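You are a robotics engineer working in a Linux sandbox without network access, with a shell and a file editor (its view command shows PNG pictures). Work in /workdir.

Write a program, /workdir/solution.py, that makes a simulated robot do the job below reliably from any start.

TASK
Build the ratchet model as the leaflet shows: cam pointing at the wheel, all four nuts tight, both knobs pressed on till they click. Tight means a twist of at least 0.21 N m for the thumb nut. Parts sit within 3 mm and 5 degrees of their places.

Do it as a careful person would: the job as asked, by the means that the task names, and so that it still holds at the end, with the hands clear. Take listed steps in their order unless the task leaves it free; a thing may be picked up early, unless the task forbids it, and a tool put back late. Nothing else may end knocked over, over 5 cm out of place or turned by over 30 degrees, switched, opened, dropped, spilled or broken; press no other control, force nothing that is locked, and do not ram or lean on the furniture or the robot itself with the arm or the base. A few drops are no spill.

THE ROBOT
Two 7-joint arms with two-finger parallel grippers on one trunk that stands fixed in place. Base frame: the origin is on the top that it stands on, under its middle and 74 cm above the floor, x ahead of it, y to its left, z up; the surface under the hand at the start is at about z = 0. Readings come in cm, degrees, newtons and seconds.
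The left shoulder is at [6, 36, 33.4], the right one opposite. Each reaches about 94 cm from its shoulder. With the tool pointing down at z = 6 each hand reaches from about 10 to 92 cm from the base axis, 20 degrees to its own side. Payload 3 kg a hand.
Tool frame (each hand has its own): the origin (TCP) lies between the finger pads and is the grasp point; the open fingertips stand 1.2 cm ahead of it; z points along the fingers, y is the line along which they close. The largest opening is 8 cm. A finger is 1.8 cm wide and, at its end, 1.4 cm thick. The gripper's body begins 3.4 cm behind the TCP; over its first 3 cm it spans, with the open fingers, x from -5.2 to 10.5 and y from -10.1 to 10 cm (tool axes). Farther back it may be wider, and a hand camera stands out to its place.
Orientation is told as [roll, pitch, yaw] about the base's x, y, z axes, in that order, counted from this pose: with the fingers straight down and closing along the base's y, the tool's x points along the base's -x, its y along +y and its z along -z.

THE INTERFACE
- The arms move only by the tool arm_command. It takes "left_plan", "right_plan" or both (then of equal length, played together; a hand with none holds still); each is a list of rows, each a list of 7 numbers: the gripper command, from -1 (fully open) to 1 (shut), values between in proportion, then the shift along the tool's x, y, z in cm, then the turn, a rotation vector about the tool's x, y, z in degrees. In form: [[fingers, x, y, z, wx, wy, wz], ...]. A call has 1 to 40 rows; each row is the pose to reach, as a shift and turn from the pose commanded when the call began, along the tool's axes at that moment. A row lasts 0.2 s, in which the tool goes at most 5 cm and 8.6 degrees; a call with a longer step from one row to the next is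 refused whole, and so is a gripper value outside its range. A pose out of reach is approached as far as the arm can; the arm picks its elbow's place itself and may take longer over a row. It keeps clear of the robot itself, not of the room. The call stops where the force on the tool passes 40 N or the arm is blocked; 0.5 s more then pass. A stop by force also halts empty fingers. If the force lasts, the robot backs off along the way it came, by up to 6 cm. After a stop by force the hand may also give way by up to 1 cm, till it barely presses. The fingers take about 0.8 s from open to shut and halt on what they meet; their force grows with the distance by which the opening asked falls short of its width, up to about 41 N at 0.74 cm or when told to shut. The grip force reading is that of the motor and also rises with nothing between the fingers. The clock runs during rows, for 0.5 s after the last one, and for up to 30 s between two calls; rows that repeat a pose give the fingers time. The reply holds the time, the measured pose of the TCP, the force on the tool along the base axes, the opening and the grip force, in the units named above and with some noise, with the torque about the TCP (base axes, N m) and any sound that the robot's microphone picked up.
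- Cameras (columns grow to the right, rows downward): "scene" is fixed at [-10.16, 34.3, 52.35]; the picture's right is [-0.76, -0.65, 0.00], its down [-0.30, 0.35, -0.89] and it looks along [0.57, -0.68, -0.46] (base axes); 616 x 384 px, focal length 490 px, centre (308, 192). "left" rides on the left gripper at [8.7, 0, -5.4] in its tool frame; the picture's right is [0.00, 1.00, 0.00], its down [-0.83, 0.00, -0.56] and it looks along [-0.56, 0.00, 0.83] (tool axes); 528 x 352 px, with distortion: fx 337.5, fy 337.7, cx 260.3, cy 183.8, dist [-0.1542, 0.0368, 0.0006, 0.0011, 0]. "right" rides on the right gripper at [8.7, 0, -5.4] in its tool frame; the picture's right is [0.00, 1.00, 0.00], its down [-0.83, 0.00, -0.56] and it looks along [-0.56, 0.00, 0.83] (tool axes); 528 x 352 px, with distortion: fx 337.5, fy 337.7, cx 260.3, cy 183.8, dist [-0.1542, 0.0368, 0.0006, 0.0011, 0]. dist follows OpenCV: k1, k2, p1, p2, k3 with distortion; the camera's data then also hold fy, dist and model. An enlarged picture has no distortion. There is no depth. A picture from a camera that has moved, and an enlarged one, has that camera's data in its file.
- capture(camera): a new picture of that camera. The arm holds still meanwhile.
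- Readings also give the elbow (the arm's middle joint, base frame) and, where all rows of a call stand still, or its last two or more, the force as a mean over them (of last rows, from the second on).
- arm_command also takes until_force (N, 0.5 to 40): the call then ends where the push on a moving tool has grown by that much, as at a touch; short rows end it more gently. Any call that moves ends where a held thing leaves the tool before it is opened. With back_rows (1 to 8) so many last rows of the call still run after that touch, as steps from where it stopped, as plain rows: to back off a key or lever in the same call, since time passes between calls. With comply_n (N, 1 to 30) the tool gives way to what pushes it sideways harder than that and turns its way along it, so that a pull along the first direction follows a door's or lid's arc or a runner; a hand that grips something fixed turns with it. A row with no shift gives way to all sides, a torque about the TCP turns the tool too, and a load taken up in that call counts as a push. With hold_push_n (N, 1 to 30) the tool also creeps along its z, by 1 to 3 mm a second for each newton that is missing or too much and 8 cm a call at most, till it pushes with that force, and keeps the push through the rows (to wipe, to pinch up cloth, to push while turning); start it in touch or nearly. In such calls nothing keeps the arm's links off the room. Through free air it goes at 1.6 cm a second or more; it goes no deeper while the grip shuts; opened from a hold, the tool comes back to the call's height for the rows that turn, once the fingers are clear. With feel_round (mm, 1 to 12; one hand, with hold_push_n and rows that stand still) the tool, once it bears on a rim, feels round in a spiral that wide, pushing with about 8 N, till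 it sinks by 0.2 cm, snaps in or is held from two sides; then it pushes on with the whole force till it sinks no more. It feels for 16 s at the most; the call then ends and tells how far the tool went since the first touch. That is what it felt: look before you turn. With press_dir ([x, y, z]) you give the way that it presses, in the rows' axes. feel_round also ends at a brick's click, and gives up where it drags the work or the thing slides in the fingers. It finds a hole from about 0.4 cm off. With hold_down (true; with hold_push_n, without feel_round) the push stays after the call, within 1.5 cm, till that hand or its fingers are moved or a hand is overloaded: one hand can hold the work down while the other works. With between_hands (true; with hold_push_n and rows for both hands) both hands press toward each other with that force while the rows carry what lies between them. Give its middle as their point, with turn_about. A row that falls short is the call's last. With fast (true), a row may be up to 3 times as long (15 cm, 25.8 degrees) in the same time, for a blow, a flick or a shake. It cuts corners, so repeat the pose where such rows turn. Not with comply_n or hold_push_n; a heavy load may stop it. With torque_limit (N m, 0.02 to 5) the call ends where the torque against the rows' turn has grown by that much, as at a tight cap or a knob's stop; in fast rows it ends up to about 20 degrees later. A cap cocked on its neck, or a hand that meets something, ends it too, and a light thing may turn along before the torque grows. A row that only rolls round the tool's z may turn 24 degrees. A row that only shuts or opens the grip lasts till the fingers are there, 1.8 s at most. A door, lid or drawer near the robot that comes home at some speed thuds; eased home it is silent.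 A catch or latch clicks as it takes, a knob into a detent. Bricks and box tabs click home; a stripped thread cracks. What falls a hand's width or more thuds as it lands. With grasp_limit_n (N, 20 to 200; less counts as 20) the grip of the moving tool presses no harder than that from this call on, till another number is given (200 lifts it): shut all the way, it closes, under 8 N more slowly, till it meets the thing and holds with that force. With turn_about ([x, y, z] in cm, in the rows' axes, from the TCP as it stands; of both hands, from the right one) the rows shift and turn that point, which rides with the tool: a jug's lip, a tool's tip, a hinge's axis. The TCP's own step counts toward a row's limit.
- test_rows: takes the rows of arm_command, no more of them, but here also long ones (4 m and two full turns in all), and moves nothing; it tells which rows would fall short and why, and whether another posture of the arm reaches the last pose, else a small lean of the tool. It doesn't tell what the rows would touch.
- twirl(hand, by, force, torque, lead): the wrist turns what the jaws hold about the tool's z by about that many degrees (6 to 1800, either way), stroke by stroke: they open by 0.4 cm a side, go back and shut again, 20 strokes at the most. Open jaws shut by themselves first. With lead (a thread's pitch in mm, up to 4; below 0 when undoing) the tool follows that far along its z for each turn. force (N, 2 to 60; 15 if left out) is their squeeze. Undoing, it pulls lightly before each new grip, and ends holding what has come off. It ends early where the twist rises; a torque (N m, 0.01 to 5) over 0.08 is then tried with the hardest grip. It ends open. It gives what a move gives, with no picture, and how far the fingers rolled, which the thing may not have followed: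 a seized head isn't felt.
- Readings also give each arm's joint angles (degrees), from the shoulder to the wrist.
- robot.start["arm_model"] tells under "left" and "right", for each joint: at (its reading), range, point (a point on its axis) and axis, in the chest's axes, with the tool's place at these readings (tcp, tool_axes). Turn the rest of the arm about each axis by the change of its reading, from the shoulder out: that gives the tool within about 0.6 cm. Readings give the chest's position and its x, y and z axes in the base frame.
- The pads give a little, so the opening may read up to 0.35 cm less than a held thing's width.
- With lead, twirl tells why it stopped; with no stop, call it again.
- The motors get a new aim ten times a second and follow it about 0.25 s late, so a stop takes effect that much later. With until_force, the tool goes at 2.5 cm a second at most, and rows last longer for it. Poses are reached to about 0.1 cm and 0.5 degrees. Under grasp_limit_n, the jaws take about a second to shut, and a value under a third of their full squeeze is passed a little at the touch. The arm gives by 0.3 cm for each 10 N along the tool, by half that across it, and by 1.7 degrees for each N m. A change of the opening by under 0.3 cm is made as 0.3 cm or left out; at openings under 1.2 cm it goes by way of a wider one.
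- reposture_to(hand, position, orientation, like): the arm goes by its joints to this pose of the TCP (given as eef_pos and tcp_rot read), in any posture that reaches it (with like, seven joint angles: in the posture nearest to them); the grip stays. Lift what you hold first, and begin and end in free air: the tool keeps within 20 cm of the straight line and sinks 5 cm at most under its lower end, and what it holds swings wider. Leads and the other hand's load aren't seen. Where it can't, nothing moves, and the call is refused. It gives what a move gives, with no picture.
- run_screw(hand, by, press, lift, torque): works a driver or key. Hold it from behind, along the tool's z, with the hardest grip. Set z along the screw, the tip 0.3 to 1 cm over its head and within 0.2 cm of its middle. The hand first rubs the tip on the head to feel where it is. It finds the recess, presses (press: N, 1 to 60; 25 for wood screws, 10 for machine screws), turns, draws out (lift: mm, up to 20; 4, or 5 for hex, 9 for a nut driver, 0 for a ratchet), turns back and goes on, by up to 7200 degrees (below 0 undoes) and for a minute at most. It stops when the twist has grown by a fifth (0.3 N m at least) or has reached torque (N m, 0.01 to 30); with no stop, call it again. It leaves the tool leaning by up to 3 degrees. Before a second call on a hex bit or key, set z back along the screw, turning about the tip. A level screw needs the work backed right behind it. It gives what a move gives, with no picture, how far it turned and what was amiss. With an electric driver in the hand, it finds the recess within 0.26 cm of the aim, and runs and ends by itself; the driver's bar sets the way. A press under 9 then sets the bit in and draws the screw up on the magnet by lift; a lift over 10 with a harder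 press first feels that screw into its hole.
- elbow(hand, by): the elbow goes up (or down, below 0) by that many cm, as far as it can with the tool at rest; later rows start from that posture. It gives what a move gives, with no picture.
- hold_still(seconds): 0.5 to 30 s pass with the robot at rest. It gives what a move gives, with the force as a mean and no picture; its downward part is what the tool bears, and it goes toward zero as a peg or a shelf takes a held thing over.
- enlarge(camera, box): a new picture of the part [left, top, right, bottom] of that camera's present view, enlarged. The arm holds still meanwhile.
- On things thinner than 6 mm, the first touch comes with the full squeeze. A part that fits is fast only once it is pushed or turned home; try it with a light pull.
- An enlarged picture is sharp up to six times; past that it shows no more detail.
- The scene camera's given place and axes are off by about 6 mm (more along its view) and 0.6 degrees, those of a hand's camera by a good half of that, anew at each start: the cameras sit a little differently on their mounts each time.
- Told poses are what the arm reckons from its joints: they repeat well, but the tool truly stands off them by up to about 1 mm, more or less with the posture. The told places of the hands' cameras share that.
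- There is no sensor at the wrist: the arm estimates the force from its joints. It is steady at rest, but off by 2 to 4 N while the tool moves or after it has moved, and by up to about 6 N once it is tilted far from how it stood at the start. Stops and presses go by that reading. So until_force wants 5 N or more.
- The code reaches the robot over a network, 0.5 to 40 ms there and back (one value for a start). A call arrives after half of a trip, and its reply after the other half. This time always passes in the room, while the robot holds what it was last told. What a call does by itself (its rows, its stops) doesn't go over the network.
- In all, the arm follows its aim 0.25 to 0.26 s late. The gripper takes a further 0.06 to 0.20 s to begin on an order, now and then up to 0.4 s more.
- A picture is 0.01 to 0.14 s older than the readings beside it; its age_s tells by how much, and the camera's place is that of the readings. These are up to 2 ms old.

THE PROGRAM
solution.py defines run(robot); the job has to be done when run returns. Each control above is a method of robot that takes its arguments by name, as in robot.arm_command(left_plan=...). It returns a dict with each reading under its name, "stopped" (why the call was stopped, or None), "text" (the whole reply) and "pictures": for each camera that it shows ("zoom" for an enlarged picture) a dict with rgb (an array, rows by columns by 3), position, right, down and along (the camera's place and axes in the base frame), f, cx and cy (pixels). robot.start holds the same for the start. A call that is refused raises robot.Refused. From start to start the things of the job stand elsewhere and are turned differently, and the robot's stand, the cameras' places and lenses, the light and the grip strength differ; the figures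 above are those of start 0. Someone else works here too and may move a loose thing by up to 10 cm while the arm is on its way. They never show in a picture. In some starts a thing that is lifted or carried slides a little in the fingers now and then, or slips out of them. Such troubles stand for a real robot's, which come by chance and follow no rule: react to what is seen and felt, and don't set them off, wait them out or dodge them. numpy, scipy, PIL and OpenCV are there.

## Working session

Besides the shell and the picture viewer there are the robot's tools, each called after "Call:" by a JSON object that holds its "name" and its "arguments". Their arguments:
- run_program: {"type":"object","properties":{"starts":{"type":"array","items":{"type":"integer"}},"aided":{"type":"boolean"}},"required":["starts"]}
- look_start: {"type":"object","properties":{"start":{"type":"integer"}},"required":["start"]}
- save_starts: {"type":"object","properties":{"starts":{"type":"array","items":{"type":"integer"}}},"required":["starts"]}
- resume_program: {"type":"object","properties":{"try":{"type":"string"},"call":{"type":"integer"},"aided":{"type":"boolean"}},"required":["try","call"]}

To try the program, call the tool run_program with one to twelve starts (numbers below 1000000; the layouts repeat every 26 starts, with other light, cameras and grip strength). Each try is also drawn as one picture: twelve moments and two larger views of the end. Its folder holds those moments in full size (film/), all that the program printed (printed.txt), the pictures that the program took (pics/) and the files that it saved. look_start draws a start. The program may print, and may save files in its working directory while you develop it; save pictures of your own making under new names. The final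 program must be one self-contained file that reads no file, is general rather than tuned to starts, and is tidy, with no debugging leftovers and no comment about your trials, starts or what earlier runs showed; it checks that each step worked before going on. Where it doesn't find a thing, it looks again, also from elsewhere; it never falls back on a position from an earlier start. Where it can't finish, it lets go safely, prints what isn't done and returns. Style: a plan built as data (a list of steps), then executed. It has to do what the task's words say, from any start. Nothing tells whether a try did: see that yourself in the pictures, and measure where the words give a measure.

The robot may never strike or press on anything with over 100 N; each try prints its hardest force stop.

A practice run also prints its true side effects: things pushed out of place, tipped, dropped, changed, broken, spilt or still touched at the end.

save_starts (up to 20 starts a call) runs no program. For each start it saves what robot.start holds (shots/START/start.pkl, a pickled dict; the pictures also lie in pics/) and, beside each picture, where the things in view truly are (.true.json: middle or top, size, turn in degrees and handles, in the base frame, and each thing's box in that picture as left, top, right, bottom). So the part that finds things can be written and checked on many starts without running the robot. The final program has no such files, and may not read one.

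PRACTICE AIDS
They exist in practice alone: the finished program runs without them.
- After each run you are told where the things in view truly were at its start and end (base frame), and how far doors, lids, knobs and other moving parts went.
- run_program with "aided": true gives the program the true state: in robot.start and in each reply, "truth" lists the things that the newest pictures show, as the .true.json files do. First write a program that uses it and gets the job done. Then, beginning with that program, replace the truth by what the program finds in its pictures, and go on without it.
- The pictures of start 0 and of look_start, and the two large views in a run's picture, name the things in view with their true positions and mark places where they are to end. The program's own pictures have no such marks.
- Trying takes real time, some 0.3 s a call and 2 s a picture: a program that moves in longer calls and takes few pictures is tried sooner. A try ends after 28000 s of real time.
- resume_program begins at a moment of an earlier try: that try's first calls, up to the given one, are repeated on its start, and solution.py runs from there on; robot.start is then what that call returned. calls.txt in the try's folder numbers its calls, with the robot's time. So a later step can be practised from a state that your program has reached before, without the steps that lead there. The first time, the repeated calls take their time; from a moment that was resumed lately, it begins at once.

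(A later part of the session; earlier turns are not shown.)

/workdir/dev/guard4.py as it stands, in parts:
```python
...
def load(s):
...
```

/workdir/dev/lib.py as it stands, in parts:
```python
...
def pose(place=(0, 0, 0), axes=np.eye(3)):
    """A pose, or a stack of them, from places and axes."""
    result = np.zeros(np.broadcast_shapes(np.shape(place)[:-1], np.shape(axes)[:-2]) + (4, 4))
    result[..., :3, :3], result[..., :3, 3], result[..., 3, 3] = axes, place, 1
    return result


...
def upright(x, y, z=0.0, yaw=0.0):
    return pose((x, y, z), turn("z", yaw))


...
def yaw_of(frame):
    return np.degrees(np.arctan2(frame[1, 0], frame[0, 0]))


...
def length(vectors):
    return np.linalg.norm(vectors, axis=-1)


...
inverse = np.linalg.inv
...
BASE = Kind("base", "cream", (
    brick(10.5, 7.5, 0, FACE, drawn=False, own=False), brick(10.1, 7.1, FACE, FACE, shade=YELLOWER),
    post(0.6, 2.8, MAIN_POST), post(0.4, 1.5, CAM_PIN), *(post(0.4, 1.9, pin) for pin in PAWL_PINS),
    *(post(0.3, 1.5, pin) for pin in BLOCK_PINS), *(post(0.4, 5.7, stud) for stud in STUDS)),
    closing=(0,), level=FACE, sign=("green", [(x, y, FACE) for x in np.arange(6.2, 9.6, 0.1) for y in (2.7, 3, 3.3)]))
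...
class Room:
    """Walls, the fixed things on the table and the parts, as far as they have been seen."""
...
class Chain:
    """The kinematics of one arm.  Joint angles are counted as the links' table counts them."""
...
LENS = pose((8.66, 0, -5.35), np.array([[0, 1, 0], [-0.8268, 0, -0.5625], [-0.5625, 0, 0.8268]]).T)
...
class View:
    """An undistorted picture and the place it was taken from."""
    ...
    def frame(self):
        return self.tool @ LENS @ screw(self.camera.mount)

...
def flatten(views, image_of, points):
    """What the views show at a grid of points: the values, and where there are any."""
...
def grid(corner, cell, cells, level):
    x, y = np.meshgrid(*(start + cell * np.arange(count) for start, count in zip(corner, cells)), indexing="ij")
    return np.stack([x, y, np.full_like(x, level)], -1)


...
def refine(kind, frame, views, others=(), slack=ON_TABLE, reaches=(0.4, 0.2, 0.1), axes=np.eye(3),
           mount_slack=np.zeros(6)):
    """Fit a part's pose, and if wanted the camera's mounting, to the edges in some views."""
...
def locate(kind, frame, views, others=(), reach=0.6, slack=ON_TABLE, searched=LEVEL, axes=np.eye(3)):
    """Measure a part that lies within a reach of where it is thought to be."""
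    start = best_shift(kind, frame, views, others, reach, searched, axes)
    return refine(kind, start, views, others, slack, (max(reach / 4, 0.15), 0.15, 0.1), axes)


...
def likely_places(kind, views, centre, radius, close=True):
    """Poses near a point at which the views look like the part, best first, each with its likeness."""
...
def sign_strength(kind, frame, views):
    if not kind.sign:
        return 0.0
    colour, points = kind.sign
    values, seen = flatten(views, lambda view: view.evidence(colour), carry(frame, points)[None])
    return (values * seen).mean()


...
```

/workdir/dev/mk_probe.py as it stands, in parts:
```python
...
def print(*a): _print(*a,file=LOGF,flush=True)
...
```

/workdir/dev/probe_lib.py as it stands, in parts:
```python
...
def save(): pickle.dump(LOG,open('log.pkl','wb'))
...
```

View /workdir/runs/078_start95/film.png

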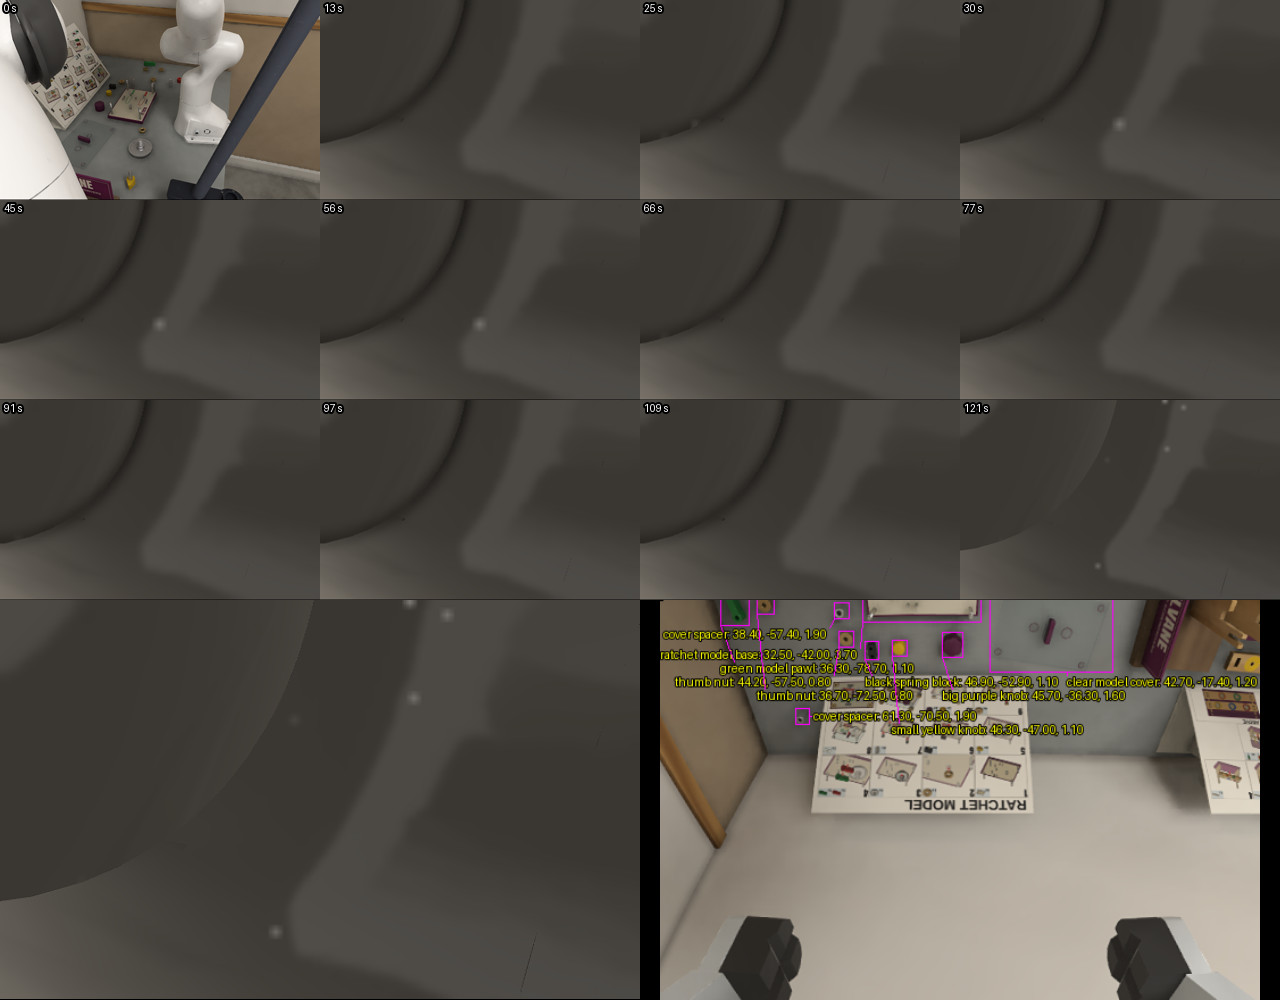

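```bash
cd /workdir; grep -n "^class Scene" -A175 solution.py | cut -d- -f2- | cut -c1-125; grep -n "^def side_wall" -A32 solution.py | cut -d- -f2-
```

```text
1356:class Scene:
    """What is known about the table, and the looking that keeps it up to date."""

    def __init__(self, room):
        self.room, self.stations, self.sightings = room, [], []
        self.fallen = set()    # the kinds of which a part has fallen: they cannot be taken to stand upright
        self.headings = {}     # for each kind: the x axis of the part that was last lost from sight

    def things(self, kind):
        return [thing for thing in self.room.things if thing.kind is kind]

    def loose(self, kind):
        return [thing for thing in self.things(kind) if thing.seat is None]

    def others(self, thing):
        return [other for other in self.room.things if other is not thing]

    def look_from(self, camera, eye, target):
        """Pictures from a place; the first ones also tell how the table's grey shows in this camera."""
        camera.aim(eye, target)
        views = camera.quarters()
        if camera.tint is None:
            tones, seen = flatten(views, lambda view: view.tones, grid((14, -46), 0.5, (70, 90), 0))
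            colours = tones[seen][:, 1:]
            camera.tint = np.median(colours, 0)
            for reach in (0.1, 0.05, 0.03):
                camera.tint = np.median(colours[length(colours - camera.tint) < reach], 0)
        return views

    def look_over(self, camera, point, height=40):
        """Pictures of a point and what is round it, from as nearly overhead as the arm allows."""
        towards = np.array([34.0, -20.0]) - point[:2]
        for aside, rise in ((0, 0), (6, 2), (13, 4), (22, 8)):
            try:
                eye = point[:2] + aside * towards / max(length(towards), 1)
                return self.look_from(camera, (*eye, height + rise), (*point[:2], 0))
            except Trouble:
                continue
        raise Trouble("no place to look from")

    def chart(self):
        """Draw the walls and the fixed things into the room from all survey pictures."""
        bare, warm, seen = (np.any(masks, 0) for masks in zip(*map(table_masks, self.stations)))
        wall = side_wall(bare, warm & ~bare) or self.room.walls[0]
        normal, offset = wall
        ahead = np.array([normal[1], -normal[0]])
        beside, before = MAP[..., :2] @ normal - offset, MAP[..., :2] @ ahead
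        depth = max(np.percentile(before[bare & (beside > 1) & (beside < 20)], 99.5), 68)
        self.room.walls = [wall, (-ahead, -depth)]
        free = bare | self.footprints() | (beside < 2) | (before < 14) | (~seen & (before < 40) & (beside < 70))
        fixed = ~free & (grown(bulky(~free), 1.5) > 0)
        fixed = cv2.morphologyEx(np.uint8(fixed & (before < depth)), cv2.MORPH_OPEN, np.ones((15, 15)))
        fronts = np.where(fixed, before, np.inf).min(0)
        edge = np.percentile(np.r_[fronts[(fronts > 45) & (fronts < 60)], 60], 25)
        # the leaflet stands at the back of the table and leans away
        leaflet = np.abs(ndimage.median_filter(fronts, int(8 / CELL)) - edge) < 1.5
        nearer = np.maximum.accumulate(fixed * (fronts <= 45), axis=0)
        inside = ndimage.distance_transform_edt(nearer) * CELL
        heights = np.maximum(nearer * (3 + 5 * inside), leaflet * (before > edge) * (1 + 2.2 * (before - edge)))
        self.room.fixtures = np.float32(np.minimum(heights, TALLEST))
        self.room.update()

    def footprints(self):
        mask = np.zeros(CELLS, np.uint8)
        for thing in self.room.things:
            for prism in thing.kind.prisms:
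                mask |= outline_mask(thing, prism)[0]
        return grown(mask, 1.5) > 0

    def explained(self, view, point):
        """Whether a point lies, in a view, on a thing that is already known."""
        pixel, margin = view.project(point), 0.5 * view.focal / length(point - view.frame[:3, 3])
        return any(cv2.pointPolygonTest(cv2.convexHull(np.float32(view.project(carry(thing.frame, prism.corners())))),
                                        tuple(map(float, pixel)), True) > -margin
                   for thing in self.room.things for prism in thing.kind.prisms)

    def identify(self, camera, views, kind, frame):
        """Enlarge a likely place and tell which part of that colour stands there."""
        middle = carry(frame, kind.middle)
        views = [camera.close(middle, 7)] + views if kind in (BASE, COVER) else [camera.close(middle, kind.reach + 2.5)]
        matches = [recognise(rival, views, middle, 2 + length(rival.middle[:2]), self.room.things)
                   for rival in KINDS if rival.colour == kind.colour]
        best = max(filter(None, matches), key=lambda match: match.score, default=None)
        return best if best and best.support > 0.55 and best.shown > 0.55 else None

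    def in_area(self, point):
        normal, offset = self.room.walls[0]
        return -6 < point[0] < 72 and -1.5 < point[:2] @ normal - offset < WORK_WIDTH

    def candidates(self, views, blocked, kind):
        fixed = 1 - grown(1 - bulky(blocked & ~self.footprints()), 1.5)
        for _, frame in likely_places(kind, views, views[0].aimed_at(), views[0].frame[2, 3], close=False):
            middle = carry(frame, kind.middle)
            on_table = self.in_area(middle) and (kind is BASE or not at_cells(fixed, middle))
            if on_table and not self.explained(views[0], middle):
                yield frame

    def scan(self, camera, views):
        """Add the parts that the views show and that are not known yet."""
        bare, _, seen = table_masks(views)
        for kind in (kind for kind in KINDS if not self.sure_of(kind) and kind not in self.fallen):
            for frame in itertools.islice(self.candidates(views, seen & ~bare, kind), kind.count + 2):
                if self.sure_of(kind):
                    break
                match = self.identify(camera, views, kind, frame)
                if match and match.kind not in self.fallen:
                    self.add(Thing(match.kind, match.frame, match.support), views[0])

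    def add(self, thing, view):
        """Note a part unless it is known already; of too many of a kind, the most doubtful one is dropped."""
        kind, middle = thing.kind, carry(thing.frame, thing.kind.middle)
        if self.explained(view, middle):
            return
        if not view.camera.calibrated:
            self.sightings.append((thing, view, view.project(middle)))
        self.room.things.append(thing)
        for doubtful in sorted(self.things(kind), key=lambda other: -other.support)[kind.count:]:
            self.room.things.remove(doubtful)

    def sure_of(self, kind):
        return sum(thing.support > 0.7 for thing in self.things(kind)) >= kind.count

    def calibrate(self, camera):
        """Measure the camera's mounting, from pictures of the base while only the wrist turns."""
        arm, base, views = camera.arm, self.things(BASE)[0], []
        sweep = np.linspace(-145, 145, 6)
        for lean, height in itertools.product((0, 15, 30, 45), (17, 21)):
            overhead = pose(axes=turn("y", lean)) @ pose((0, 0, height), FINGERS_DOWN)
            tools = [upright(*base.frame[:2, 3], 0, yaw) @ overhead for yaw in range(0, 360, 30)]
            joints = np.vstack([arm.chain.postures(tool) for tool in tools])[::5, None].repeat(len(sweep), 1)
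            joints[..., 6] = sweep
            gaps = arm.gap(joints).min(1) if len(joints) else np.zeros(0)
            if (gaps > 2).any():
                break
        else:
            raise Trouble("no room to look at the base")
        for posture in joints[np.argmin(arm.awkwardness(joints[:, 0], gaps) + 1000 * (gaps <= 2))]:
            if views:
                arm.spin(posture[6] - arm.joints[6])
            else:
                arm.travel(posture)
            arm.settle()
            views.append(camera.wide())
        standing = upright(*base.frame[:2, 3], 0, yaw_of(base.frame))
        for start in (standing, best_shift(BASE, standing, views, self.others(base), 2.0)):
            match = refine(BASE, start, views, self.others(base), (1, 1, 0, 0.15, 0.15, 5),
                           (1.2, 0.7, 0.4, 0.2, 0.1), mount_slack=(0.4, 0.4, 0.7, 0.4, 0.4, 0.4))
            if match.support > 0.75:
                break
            camera.mount = np.zeros(6)
        else:
            raise Astray(base)
        for thing, view, pixel in self.sightings:
            shift = view.on_level(pixel, thing.kind.level) - carry(thing.frame, thing.kind.middle)
            thing.frame = pose(shift) @ thing.frame
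        self.move_base(match.frame)
        camera.calibrated, self.sightings = True, []

    def move_base(self, frame):
        """Note a new pose for the base and for all that is built on it."""
        base = self.things(BASE)[0]
        base.frame = levelled(frame)
        for thing in self.room.things:
            if thing.seat is not None:
                thing.frame = base.frame @ thing.seat

    def find_base(self, views, guesses=()):
        """Find the base anew, at one of some guessed poses or by its colour."""
        base = self.things(BASE)[0]
        loose = [thing for thing in self.others(base) if thing.seat is None]
        by_colour = [frame @ upright(0, 0, 0, 180 * (frame[0, :2] @ base.frame[0, :2] < 0))
                     for _, frame in likely_places(BASE, views, base.frame[:3, 3], 14)[:2]]
        match = max((locate(BASE, frame, views, loose, 1.5) for frame in (*guesses, *by_colour, base.frame)),
                    key=lambda match: match.support * (match.shown > 0.25))
        if match.support < 0.65:
            raise Astray(base)
1341:def side_wall(bare, warm):
    """The straight line at which the table gives way to the wall on the robot's right."""
    along, best = np.arange(0, 70, 1.0), (0, None)
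    for yaw in np.arange(-8, 8.1, 0.5):
        normal, run = turn("z", yaw)[:2, 1], turn("z", yaw)[:2, 0]
        offsets = np.arange(-96, -44, CELL)
        line = offsets[:, None, None] * normal + along[:, None] * run

        def band(mask, distances):
            return np.mean([at_cells(mask, line + distance * normal) for distance in distances], 0)
        scores = (band(bare, (1.5, 2.5, 3.5)) * band(warm, (-0.25, -1, -3)) * (1 - band(warm, (0.25, 0.75)))).sum(1)
        best = max(best, (scores.max(), (normal, offsets[scores.argmax()] + 0.3)), key=lambda pair: pair[0])
    return best[1] if best[0] > 12 else None


class Scene:
    """What is known about the table, and the looking that keeps it up to date."""

    def __init__(self, room):
        self.room, self.stations, self.sightings = room, [], []
        self.fallen = set()    # the kinds of which a part has fallen: they cannot be taken to stand upright
        self.headings = {}     # for each kind: the x axis of the part that was last lost from sight

    def things(self, kind):
        return [thing for thing in self.room.things if thing.kind is kind]

    def loose(self, kind):
        return [thing for thing in self.things(kind) if thing.seat is None]

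    def others(self, thing):
        return [other for other in self.room.things if other is not thing]

    def look_from(self, camera, eye, target):
```

```bash
cd /workdir; awk '{printf "%s %s %s;",$1,$2,substr($4,1,4)}' runs/078_start95/calls.txt | cut -c1-2600; echo; ls runs/078_start95/pics/*.png | wc -l; cat runs/078_start95/pics/$(ls runs/078_start95/pics | grep json | sed -n 6p) | cut -c1-600; grep -n "^class View" -A50 solution.py | cut -d- -f2- | head -75
```

```text
1 3.8 arm_;2 6.0 repo;3 8.4 repo;4 10.8 repo;5 13.0 repo;6 15.1 repo;7 16.8 repo;8 17.8 hold;9 17.8 enla;10 17.8 enla;11 17.9 enla;12 17.9 enla;13 18.3 enla;14 19.7 enla;15 20.5 enla;16 21.1 enla;17 21.5 enla;18 21.7 enla;19 22.0 enla;20 23.3 enla;21 24.6 enla;22 24.8 enla;23 25.0 enla;24 25.2 enla;25 25.4 enla;26 25.7 enla;27 25.9 enla;28 26.2 enla;29 26.6 enla;30 26.8 enla;31 27.2 enla;32 27.2 enla;33 27.6 enla;34 27.7 enla;35 27.8 enla;36 29.1 repo;37 30.1 hold;38 30.1 enla;39 30.1 enla;40 30.1 enla;41 30.2 enla;42 30.4 enla;43 31.9 enla;44 32.5 enla;45 32.6 enla;46 32.9 enla;47 33.3 enla;48 33.4 enla;49 33.7 enla;50 33.8 enla;51 34.0 enla;52 36.2 repo;53 37.2 hold;54 37.2 enla;55 37.2 enla;56 37.2 enla;57 37.3 enla;58 37.5 enla;59 38.5 enla;60 38.9 enla;61 44.6 enla;62 50.0 enla;63 55.8 enla;64 56.0 enla;65 56.0 enla;66 56.2 enla;67 56.6 enla;68 56.9 enla;69 57.2 enla;70 59.5 repo;71 60.5 hold;72 60.5 enla;73 60.6 enla;74 60.6 enla;75 60.6 enla;76 60.8 enla;77 62.0 enla;78 62.2 enla;79 62.5 enla;80 62.7 enla;81 62.8 enla;82 62.9 enla;83 63.2 enla;84 63.5 enla;85 66.1 repo;86 67.1 hold;87 67.1 enla;88 67.2 enla;89 67.2 enla;90 67.2 enla;91 67.7 enla;92 67.8 enla;93 67.8 enla;94 68.1 enla;95 70.5 repo;96 71.5 hold;97 71.5 enla;98 71.6 enla;99 71.6 enla;100 71.6 enla;101 72.2 enla;102 72.4 enla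;103 72.5 enla;104 75.0 repo;105 76.0 hold;106 76.0 enla;107 76.0 enla;108 76.1 enla;109 76.1 enla;110 76.6 enla;111 76.7 enla;112 76.8 enla;113 77.0 enla;114 77.2 enla;115 77.3 enla;116 79.5 repo;117 80.6 hold;118 80.6 enla;119 80.6 enla;120 80.6 enla;121 80.6 enla;122 81.1 enla;123 81.2 enla;124 81.2 enla;125 84.8 repo;126 85.8 hold;127 85.8 enla;128 85.8 enla;129 85.8 enla;130 85.9 enla;131 86.0 enla;132 86.9 enla;133 87.1 enla;134 87.2 enla;135 87.4 enla;136 91.5 repo;137 92.3 repo;138 93.3 hold;139 93.3 enla;140 93.3 enla;141 93.3 enla;142 93.4 enla;143 94.8 repo;144 95.8 hold;145 95.8 enla;146 95.9 enla;147 95.9 enla;148 95.9 enla;149 97.2 repo;150 98.2 hold;151 98.2 enla;152 98.2 enla;153 98.2 enla;154 98.2 enla;155 99.5 repo;156 100.5 hold;157 100.5 enla;158 100.5 enla;159 100.5 enla;160 100.5 enla;161 101.7 repo;162 102.8 hold;163 102.8 enla;164 102.8 enla;165 102.8 enla;166 102.8 enla;167 104.1 repo;168 105.1 hold;169 105.1 enla;170 105.1 enla;171 105.1 enla;172 105.2 enla;173 106.6 repo;174 107.6 hold;175 107.6 enla;176 107.6 enla;177 107.6 enla;178 107.7 enla;179 109.1 repo;180 110.1 hold;181 110.1 enla;182 110.1 enla;183 110.2 enla;184 110.2 enla;185 111.6 repo;186 112.6 hold;187 112.6 enla;188 112.7 enla;189 112.7 enla;190 112.7 enla;191 114.1 repo;1

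158
{"position": [34.05, -36.0, 51.96], "right": [0.0021, 0.9822, -0.1879], "down": [0.9994, 0.0049, 0.0367], "along": [0.037, -0.1878, -0.9815], "f": 564.1, "cx": 12.9, "cy": 354.5, "age_s": 0.043}
799:class View:
    """An undistorted picture and the place it was taken from."""

    def __init__(self, picture, camera):
        arm = camera.arm
        self.camera, self.tool, self.opening = camera, arm.tool, arm.width
        self.joints, self.other_joints = arm.joints, arm.other.joints
        self.rgb = np.asarray(picture["rgb"])
        self.size = np.array(self.rgb.shape[1::-1])
        self.focal, self.middle = picture["f"], np.array([picture["cx"], picture["cy"]]) - 0.5

    @property
    def frame(self):
        return self.tool @ LENS @ screw(self.camera.mount)

    def project(self, points, frame=None):
        local = carry(inverse(self.frame if frame is None else frame), points)
        return local[..., :2] / np.maximum(local[..., 2:], 0.1) * self.focal + self.middle

    def on_level(self, pixels, height):
        frame, pixels = self.frame, np.asarray(pixels, float)
        local = np.concatenate([(pixels - self.middle) / self.focal, np.ones_like(pixels[..., :1])], -1)
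        rays = local @ frame[:3, :3].T
        return frame[:3, 3] + rays * (height - frame[2, 3]) / rays[..., 2:]

    def aimed_at(self):
        """Where the camera's axis meets the table."""
        return self.on_level(self.middle, 0)

    def holds(self, pixels, border=0):
        return ((pixels >= border) & (pixels <= self.size - 1 - border)).all(-1)

    @property
    @lru_cache(6)
    def smooth(self):
        return cv2.GaussianBlur(self.rgb.astype(np.float32), (0, 0), 1.0)

    @property
    @lru_cache(6)
    def tones(self):
        """Brightness and two colour differences, all as logarithms."""
        return np.log(self.smooth + 4) @ RGB_TO_TONES

    def evidence(self, colour):
        """How much each pixel speaks for a part of that colour."""
        if colour in ("steel", "black"):
            return self.tones[..., 0] * (1 if colour == "steel" else -1)
        warm, green = np.moveaxis(self.tones[..., 1:] - self.camera.tint, -1, 0)
        hue, saturation = np.degrees(np.arctan2(green, warm)), np.hypot(warm, green)
        first, last, least, most = TINTS[colour]
        return np.float32((hue > first) & (hue < last) & (saturation > least) & (saturation < most))
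```

```bash
cd /workdir; python3 - <<'E'
import glob,os,json
from PIL import Image, ImageDraw
fs=sorted(glob.glob('runs/078_start95/pics/*.png'),key=lambda f:int(os.path.basename(f).split('_')[0]))
print(len(fs))
fs=fs[:48]
M=Image.new('RGB',(240*8,160*6))
for i,f in enumerate(fs):
    im=Image.open(f).convert('RGB').resize((240,160)); ImageDraw.Draw(im).text((3,3),os.path.basename(f)[:-4],fill=(255,0,0)); M.paste(im,(240*(i%8),160*(i//8)))
M.save('dev/m95.png')
E
```

```text
158
```

View /workdir/dev/m95.png

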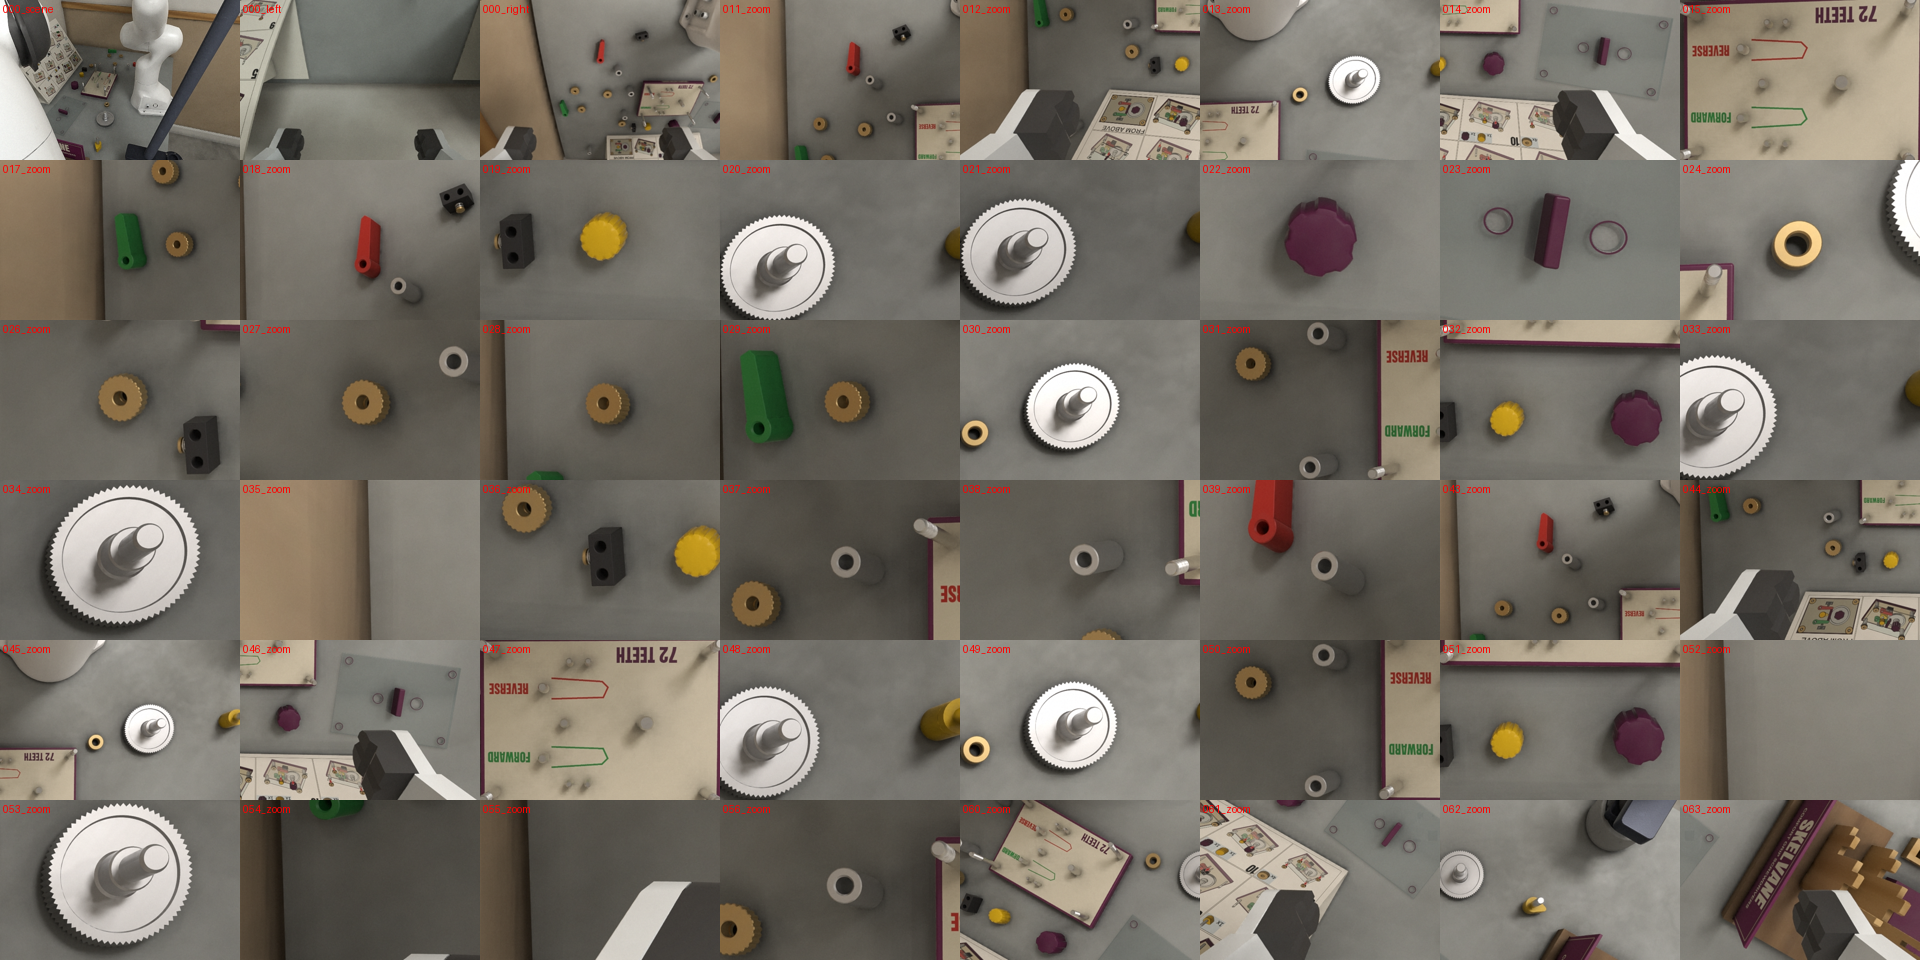

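```bash
cd /workdir; grep -n "^def recognise" -A42 solution.py | cut -d- -f2-; grep -n "^def locate" -A22 solution.py | cut -d- -f2-;  grep -n "^def likely_places" -A40 solution.py | cut -d- -f2-; grep -n "    def search" -A40 solution.py | cut -d- -f2-; sed -n 849,880p solution.py; cat dev/build.py
```

```text
1182:def recognise(kind, views, centre, radius, others):
    """The best match for this kind among what the views show near a point, or None."""
    matches = []
    for likeness, frame in likely_places(kind, views, centre, radius)[:2]:
        for yaw in {COVER: (0, 180, 12, 192, -12, 168)}.get(kind, (0, 180) if kind.sign else (0,)):
            start = frame @ upright(0, 0, 0, yaw)
            fits = [refine(kind, start, views, others, reaches=(0.6, 0.3, 0.15, 0.1))]
            if fits[0].support < 0.8:
                fits.append(locate(kind, start, views, others, 2.0 if kind is BASE else 0.8))
            for match in fits:
                match.score = match.support + likeness + 2 * sign_strength(kind, match.frame, views)
            matches += fits
    return max(matches, key=lambda match: match.score, default=None)


# ---------------------------------------------------------------- finding a part that has fallen

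ANYHOW, AT_REST = (0.5, 0.5, 0.5, 15, 15, 15), (0.5, 0.5, 0.5, 0, 0, 15)


class Outlines:
    """The directions of the edges and the colour in one view, in cells of a millimetre at some distance."""

    def __init__(self, view, kind, point, others):
        self.view, self.kind = view, kind
        self.scale = min(length(point - view.frame[:3, 3]) / view.focal / 0.1, 1)
        colour, unknown = view.coloured(kind.colour), view.unblocked.copy()
        for other, prism in ((other, prism) for other in others for prism in other.kind.prisms):
            corners = view.project(carry(other.frame, prism.corners()))
            if other.kind.colour == kind.colour and prism.own:
                fill(colour, corners, 0.4 * (other.kind is WHEEL))
            if prism.radius < 2 and length(prism.outline - prism.outline[0]).max() < 7 and prism.high > prism.low:
                fill(unknown, corners, 0.3)
            hull = cv2.convexHull(np.int32(corners.clip(-9999, 9999)))
            cv2.polylines(unknown, [hull], True, 0.3, int(3 / self.scale))
        layers = np.dstack([view.tones, colour, unknown * view.unblocked]) * np.float32([1, 1.5, 1.5, 1, 1])
        layers = np.dstack([cv2.resize(layer, None, fx=self.scale, fy=self.scale, interpolation=cv2.INTER_AREA)
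                            for layer in np.moveaxis(layers, -1, 0)])
        down, across = np.gradient(layers[..., :3], axis=(0, 1))
        slopes = np.dstack([(across ** 2 - down ** 2).sum(-1), 2 * (across * down).sum(-1),
                            (across ** 2 + down ** 2).sum(-1)])
        slopes = cv2.GaussianBlur(slopes, (0, 0), 0.9)
        field = np.dstack([slopes[..., :2] / (slopes[..., 2:] + 4e-4), layers[..., 3] - 0.6]) * layers[..., 4:]
1110:def locate(kind, frame, views, others=(), reach=0.6, slack=ON_TABLE, searched=LEVEL, axes=np.eye(3)):
    """Measure a part that lies within a reach of where it is thought to be."""
    start = best_shift(kind, frame, views, others, reach, searched, axes)
    return refine(kind, start, views, others, slack, (max(reach / 4, 0.15), 0.15, 0.1), axes)


# ---------------------------------------------------------------- finding a part by its colour and outline

def sketch(kind, yaw, slant, cell, half):
    """How a part shows in the evidence at its level, seen along a slant (cm aside per cm of height)."""
    image = np.zeros((2 * half + 1,) * 2, np.float32)
    side, top, hole = {"steel": (0, 1, -0.7), "black": (1, 0.6, 1)}.get(kind.colour, (1, 1, 0))

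    def pixels(points):
        points = carry(upright(0, 0, 0, yaw), points)
        return ((points[:, :2] - (points[:, 2:] - kind.level) * slant) / cell + half)[:, ::-1]
    for prism in kind.prisms:
        if prism.own or (prism.drawn and prism.high > prism.low):
            fill(image, pixels(prism.corners()), side * prism.own)
            fill(image, pixels(prism.corners([prism.high])), top * prism.own)
        elif prism.shade == DARKER and prism.high > 0:
            fill(image, pixels(prism.corners()), hole)
    return cv2.GaussianBlur(image, (0, 0), 0.8)
1135:def likely_places(kind, views, centre, radius, close=True):
    """Poses near a point at which the views look like the part, best first, each with its likeness."""
    cell = (0.08 if close else 0.2) * (2.5 if kind is BASE else 1)
    eye = views[0].frame[:3, 3]
    slant = (eye[:2] - centre[:2]) / (eye[2] - kind.level) * close
    half = int((kind.reach + 0.6 + 1.2 * length(slant) + (kind is BASE)) / cell)
    steps = int(radius / cell)
    points = grid(centre[:2] - (half + steps) * cell, cell, (2 * (half + steps) + 1,) * 2, kind.level)
    evidence, seen = flatten(views, lambda view: view.evidence(kind.colour), points)
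    if not seen.any():
        return []
    evidence = np.float32(np.where(seen, evidence, np.median(evidence[seen])))
    evidence += 0.04 * np.float32(np.indices(seen.shape).sum(0) % 2)
    period, step = 180 if kind.sign or kind is COVER else 360, 6 if close or kind is BASE else 20
    yaws = range(0, period, step) if kind.closing else [0]
    sketches = [sketch(kind, yaw, slant, cell, half) for yaw in yaws]
    scores = np.array([cv2.matchTemplate(evidence, image, cv2.TM_CCOEFF_NORMED) for image in sketches])
    best, places = scores.max(0) * seen[half:-half, half:-half], []
    for i, j in np.argwhere((best == ndimage.maximum_filter(best, int(2.5 / cell))) & (best > 0.45)):
        which = scores[:, i, j].argmax()
        contrast = best[i, j] * evidence[i:i + 2 * half + 1, j:j + 2 * half + 1].std() / sketches[which].std()
        if contrast > (0.08 if kind.colour == "steel" else 0.4):
            places.append((best[i, j], upright(*points[i + half, j + half, :2], 0, yaws[which])))
    return sorted(places, key=lambda place: -place[0])


def sign_strength(kind, frame, views):
    if not kind.sign:
        return 0.0
    colour, points = kind.sign
    values, seen = flatten(views, lambda view: view.evidence(colour), carry(frame, points)[None])
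    return (values * seen).mean()


def turned_right(match, views, others):
    """The match, or one turned about the part's axis that fits better: a plunger or a cam's nose is easily missed."""
    kind, frame = match.kind, match.frame
    if kind is CAM:
        rivals = [refine(kind, frame @ upright(0, 0, 0, yaw), views, others, ON_AXIS, (0.2, 0.1))
                  for yaw in range(10, 360, 10)]
        return max(match, *rivals, key=lambda rival: rival.support * (rival.shown > 0.04) + 0.01 * (rival is match))
1555:    def search(self, camera, first, kinds=KINDS):
        """Look all over the table until no part of these kinds is missing."""
        for point in self.lookouts(first):
            if not set(self.missing()) & set(kinds):
                break
            with suppress(Trouble):
                self.scan(camera, self.look_over(camera, point))
                self.room.update()

    def hunt(self, camera, kind, first):
        """Look for a missing part that may lie anyhow: round a point, on the base, then all over the table."""
        leads, tried = [], []
        for point in [first, self.things(BASE)[0].centre] + self.lookouts(first):
            if kind not in self.missing():
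                break
            with suppress(Trouble):
                view = stitched(self.look_over(camera, point, height=36))
                for match in glimpses(kind, view, self.room.things):
                    place = view.on_level(view.project(carry(match.frame, kind.centre)), 2)
                    leads += [(match.score, view.frame[:3, 3], place)] if match.score > 0.6 else []
            leads = [lead for lead in leads if self.in_area(lead[2]) and at_cells(self.room.fixtures, lead[2]) < 6]
            for _ in range(3):
                leads = [lead for lead in leads if all(length(lead[2] - place) > 1.5 for place in tried)]
                if leads and kind in self.missing():
                    _, eye, place = max(leads, key=lambda lead: lead[0])
                    tried.append(place)
                    self.inspect(camera, kind, eye, place)

    def inspect(self, camera, kind, eye, point):
        """Look from several sides at a point that was seen from a place; note the part if it lies there."""
        views, radius = [], length(kind.corners - kind.centre).max() + 3
        bearing = np.degrees(np.arctan2(eye[1] - point[1], eye[0] - point[0]))
        for offset, heading in itertools.product(((10, 0, 24), (16, 0, 36)), (0, 120, 240, 60, 180, 300)):
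            if len(views) < 3:
                with suppress(Trouble):
                    camera.aim(point + turn("z", bearing + heading) @ offset, point)
                    views.append(camera.close(point, radius))
        if len(views) < 2:
            return
        match = examine(kind, views, eye, point, self.room.things, self.headings.get(kind, np.zeros(3)))
        thing = Thing(kind, match.frame, 1.0)
        return np.float32((hue > first) & (hue < last) & (saturation > least) & (saturation < most))

    def coloured(self, colour):
        """1 where a pixel can belong to a part of that colour, however the part lies."""
        if colour in TINTS:
            return self.evidence(colour)
        dark = self.tones[..., 0] < np.median(self.tones[..., 0]) - 0.5
        dull = length(self.tones[..., 1:] - self.camera.tint) < 0.28
        return np.float32(dull & (dark if colour == "black" else ~dark))

    @property
    @lru_cache(6)
    def unblocked(self):
        """1 where the robot itself is not in the picture."""
        mask, frame, arm = np.ones(self.size[::-1], np.float32), self.frame, self.camera.arm
        for prism in hand_prisms(self.opening)[:6]:
            fill(mask, self.project(carry(self.tool, prism.corners() * (1.1, 1, 1))), 0)
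        centres = np.vstack([MAST[:, :3], arm.other.chain.balls(self.other_joints),
                             arm.chain.balls(self.joints)[BALL_LINK < 5]])
        radii = np.r_[MAST[:, 3], BALLS[:, 3], BALLS[BALL_LINK < 5, 3]]
        rim = disc(1, 0, 0).corners([0])
        for centre, radius in zip(centres, radii):
            if carry(inverse(frame), centre)[2] > radius:
                facing = Rotation.align_vectors([centre - frame[:3, 3]], [(0, 0, 1)])[0].as_matrix()
                fill(mask, self.project(carry(pose(centre, facing), rim * radius)), 0)
        return mask


def stitched(views):
    """One view made of several that have just been taken from one place."""
    focal = views[0].focal
    low = np.min([-view.middle / view.focal for view in views], 0)
import sys,glob,re
# usage: build.py [extra tail file]; without: the final program
src=''.join(open(f).read() for f in sorted(glob.glob('/workdir/src/[0-9]*.py')))
open('/workdir/dev/lib.py','w').write(src+'DEBUG=None\ndef wrapped(d): return (d+180)%360-180\n')
if len(sys.argv)==1: src=re.sub(r'(?m)^ *if DEBUG:.*\n','',src)
for t in sys.argv[1:]: src+='\n\n'+open(t).read()
open('/workdir/solution.py','w').write(src)
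```

```bash
cd /workdir; ls src; cat > dev/b95.py <<'E'
import sys,json,types; sys.path.insert(0,'/workdir/dev')
from lib import *
from PIL import Image
np.set_printoptions(suppress=True,precision=2,linewidth=200)
room=Room()
class A: pass
R=A();L=A();R.other=L;L.other=R;R.chain=Chain('right');L.chain=Chain('left');R.width=8
R.joints=np.zeros(7);L.joints=np.zeros(7)
cam=A();cam.arm=R;cam.mount=np.zeros(6);cam.tint=None
def view(run,n):
    d=json.load(open(f'/workdir/runs/{run}/pics/{n:03d}_zoom.json'))
    F=pose(d['position'],Rotation.from_matrix(np.array([d['right'],d['down'],d['along']]).T).as_matrix())
    R.tool=F@inverse(LENS); d['rgb']=np.array(Image.open(f'/workdir/runs/{run}/pics/{n:03d}_zoom.png').convert('RGB'))
    return View(d,cam)
run='078_start95'
Q=[view(run,n) for n in (11,12,13,14)]
tones, seen = flatten(Q, lambda view: view.tones, grid((14, -46), 0.5, (70, 90), 0)); c=tones[seen][:,1:]; cam.tint=np.median(c,0)
for r in (0.1,0.05,0.03): cam.tint=np.median(c[length(c-cam.tint)<r],0)
for q,z in (((11,12,13,14),15),((43,44,45,46),47),((60,61,62,63),65)):
  try:
    V=[view(run,z)]+[view(run,n) for n in q]
  except Exception as e: print(e); continue
  mid=np.array([32.5,-42,BASE.level])
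  for like,f in likely_places(BASE,V,mid,2)[:2]:
    print('place',like,f[:2,3],yaw_of(f))
    for yaw in (0,180):
        s=f@upright(0,0,0,yaw)
        a=refine(BASE,s,V,[],reaches=(0.6,0.3,0.15,0.1)); b=locate(BASE,s,V,[],2.0)
        for m in (a,b): print('  ',yaw,m.frame[:3,3],'%.1f sup %.2f shown %.2f sign %.2f'%(yaw_of(m.frame),m.support,m.shown,sign_strength(BASE,m.frame,V)))
E
python3 dev/b95.py; grep -n "^BASE" -B14 -A8 solution.py | cut -d- -f2-
```

```text
1_basics.py
2_parts.py
3_room.py
4_arm.py
5_views.py
6_fitting.py
6_fitting_b.py
7_scene.py
8_planner.py
9_job.py
place 0.94861245 [ 32.3 -42. ] 89.99999999999999
   0 [ 31.99 -42.25   0.  ] 89.8 sup 0.51 shown 0.60 sign 0.00
   0 [ 31.98 -42.25   0.  ] 89.9 sup 0.52 shown 0.60 sign 0.00
   180 [ 31.99 -42.25   0.  ] -90.2 sup 0.51 shown 0.60 sign 0.58
   180 [ 31.98 -42.25   0.  ] -90.1 sup 0.52 shown 0.60 sign 0.58
place 0.94743377 [ 32.3 -42. ] 89.99999999999999
   0 [ 32.19 -42.04   0.75] 90.0 sup 0.85 shown 0.47 sign 0.00
   0 [ 32.19 -42.04   0.75] 90.0 sup 0.85 shown 0.47 sign 0.00
   180 [ 32.19 -42.04   0.75] -90.0 sup 0.85 shown 0.47 sign 0.80
   180 [ 32.19 -42.04   0.75] -90.0 sup 0.85 shown 0.47 sign 0.80
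place 0.9381301 [ 32.3 -42.8] 89.99999999999999
   0 [ 32.39 -42.65  -0.  ] 89.9 sup 0.53 shown 0.99 sign 0.00
   0 [ 32.   -42.64  -0.  ] 89.9 sup 0.50 shown 0.98 sign 0.00
   180 [ 32.39 -42.65  -0.  ] -90.1 sup 0.53 shown 0.99 sign 0.59
   180 [ 32.   -42.64  -0.  ] -90.1 sup 0.50 shown 0.98 sign 0.48
STUDS = [(9.0, 6.0), (9.0, -6.0), (-9.0, -6.0), (-9.0, 6.0)]


def pawl(name, colour, side):
    lever = [(-0.6, 0.8), (-0.6, -0.8), (-5.0, 0.57), (-5.0, -0.57), (-5.38, 0.15 * side)]
    return Kind(name, colour, (disc(0.98, 0, 2.18), plate(lever, 0, 2.18), bore(0.44, 2.13), bore(0.44, 0)),
                width=2.0, tips=0.7, closing=(0, 180), penalty=35, level=1.2, spine=(0, -2.2, -4.2),
                falls=((0.08, 1, 0), (0.08, -1, 0), UNDERSIDE))


def post(radius, height, place):
    return disc(radius, FACE, FACE + height, *place, drawn=False, own=False)


234:BASE = Kind("base", "cream", (
    brick(10.5, 7.5, 0, FACE, drawn=False, own=False), brick(10.1, 7.1, FACE, FACE, shade=YELLOWER),
    post(0.6, 2.8, MAIN_POST), post(0.4, 1.5, CAM_PIN), *(post(0.4, 1.9, pin) for pin in PAWL_PINS),
    *(post(0.3, 1.5, pin) for pin in BLOCK_PINS), *(post(0.4, 5.7, stud) for stud in STUDS)),
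    closing=(0,), level=FACE, sign=("green", [(x, y, FACE) for x in np.arange(6.2, 9.6, 0.1) for y in (2.7, 3, 3.3)]))
BUSH = Kind("bush", "bronze", (disc(1.3, 0.05, 0.95), bore(0.63, 0.88), bore(0.63, 0)),
            width=2.6, tips=0.2, level=0.7, falls=(SIDE,), reversible=True)
WHEEL = Kind("wheel", "steel", (
    disc(4.08, 0, 1.2), disc(1.3, 1.2, 2.5), disc(0.8, 2.5, 5.0, chamfer=0.15), disc(3.47, 1.2, 1.2, own=False)),
```

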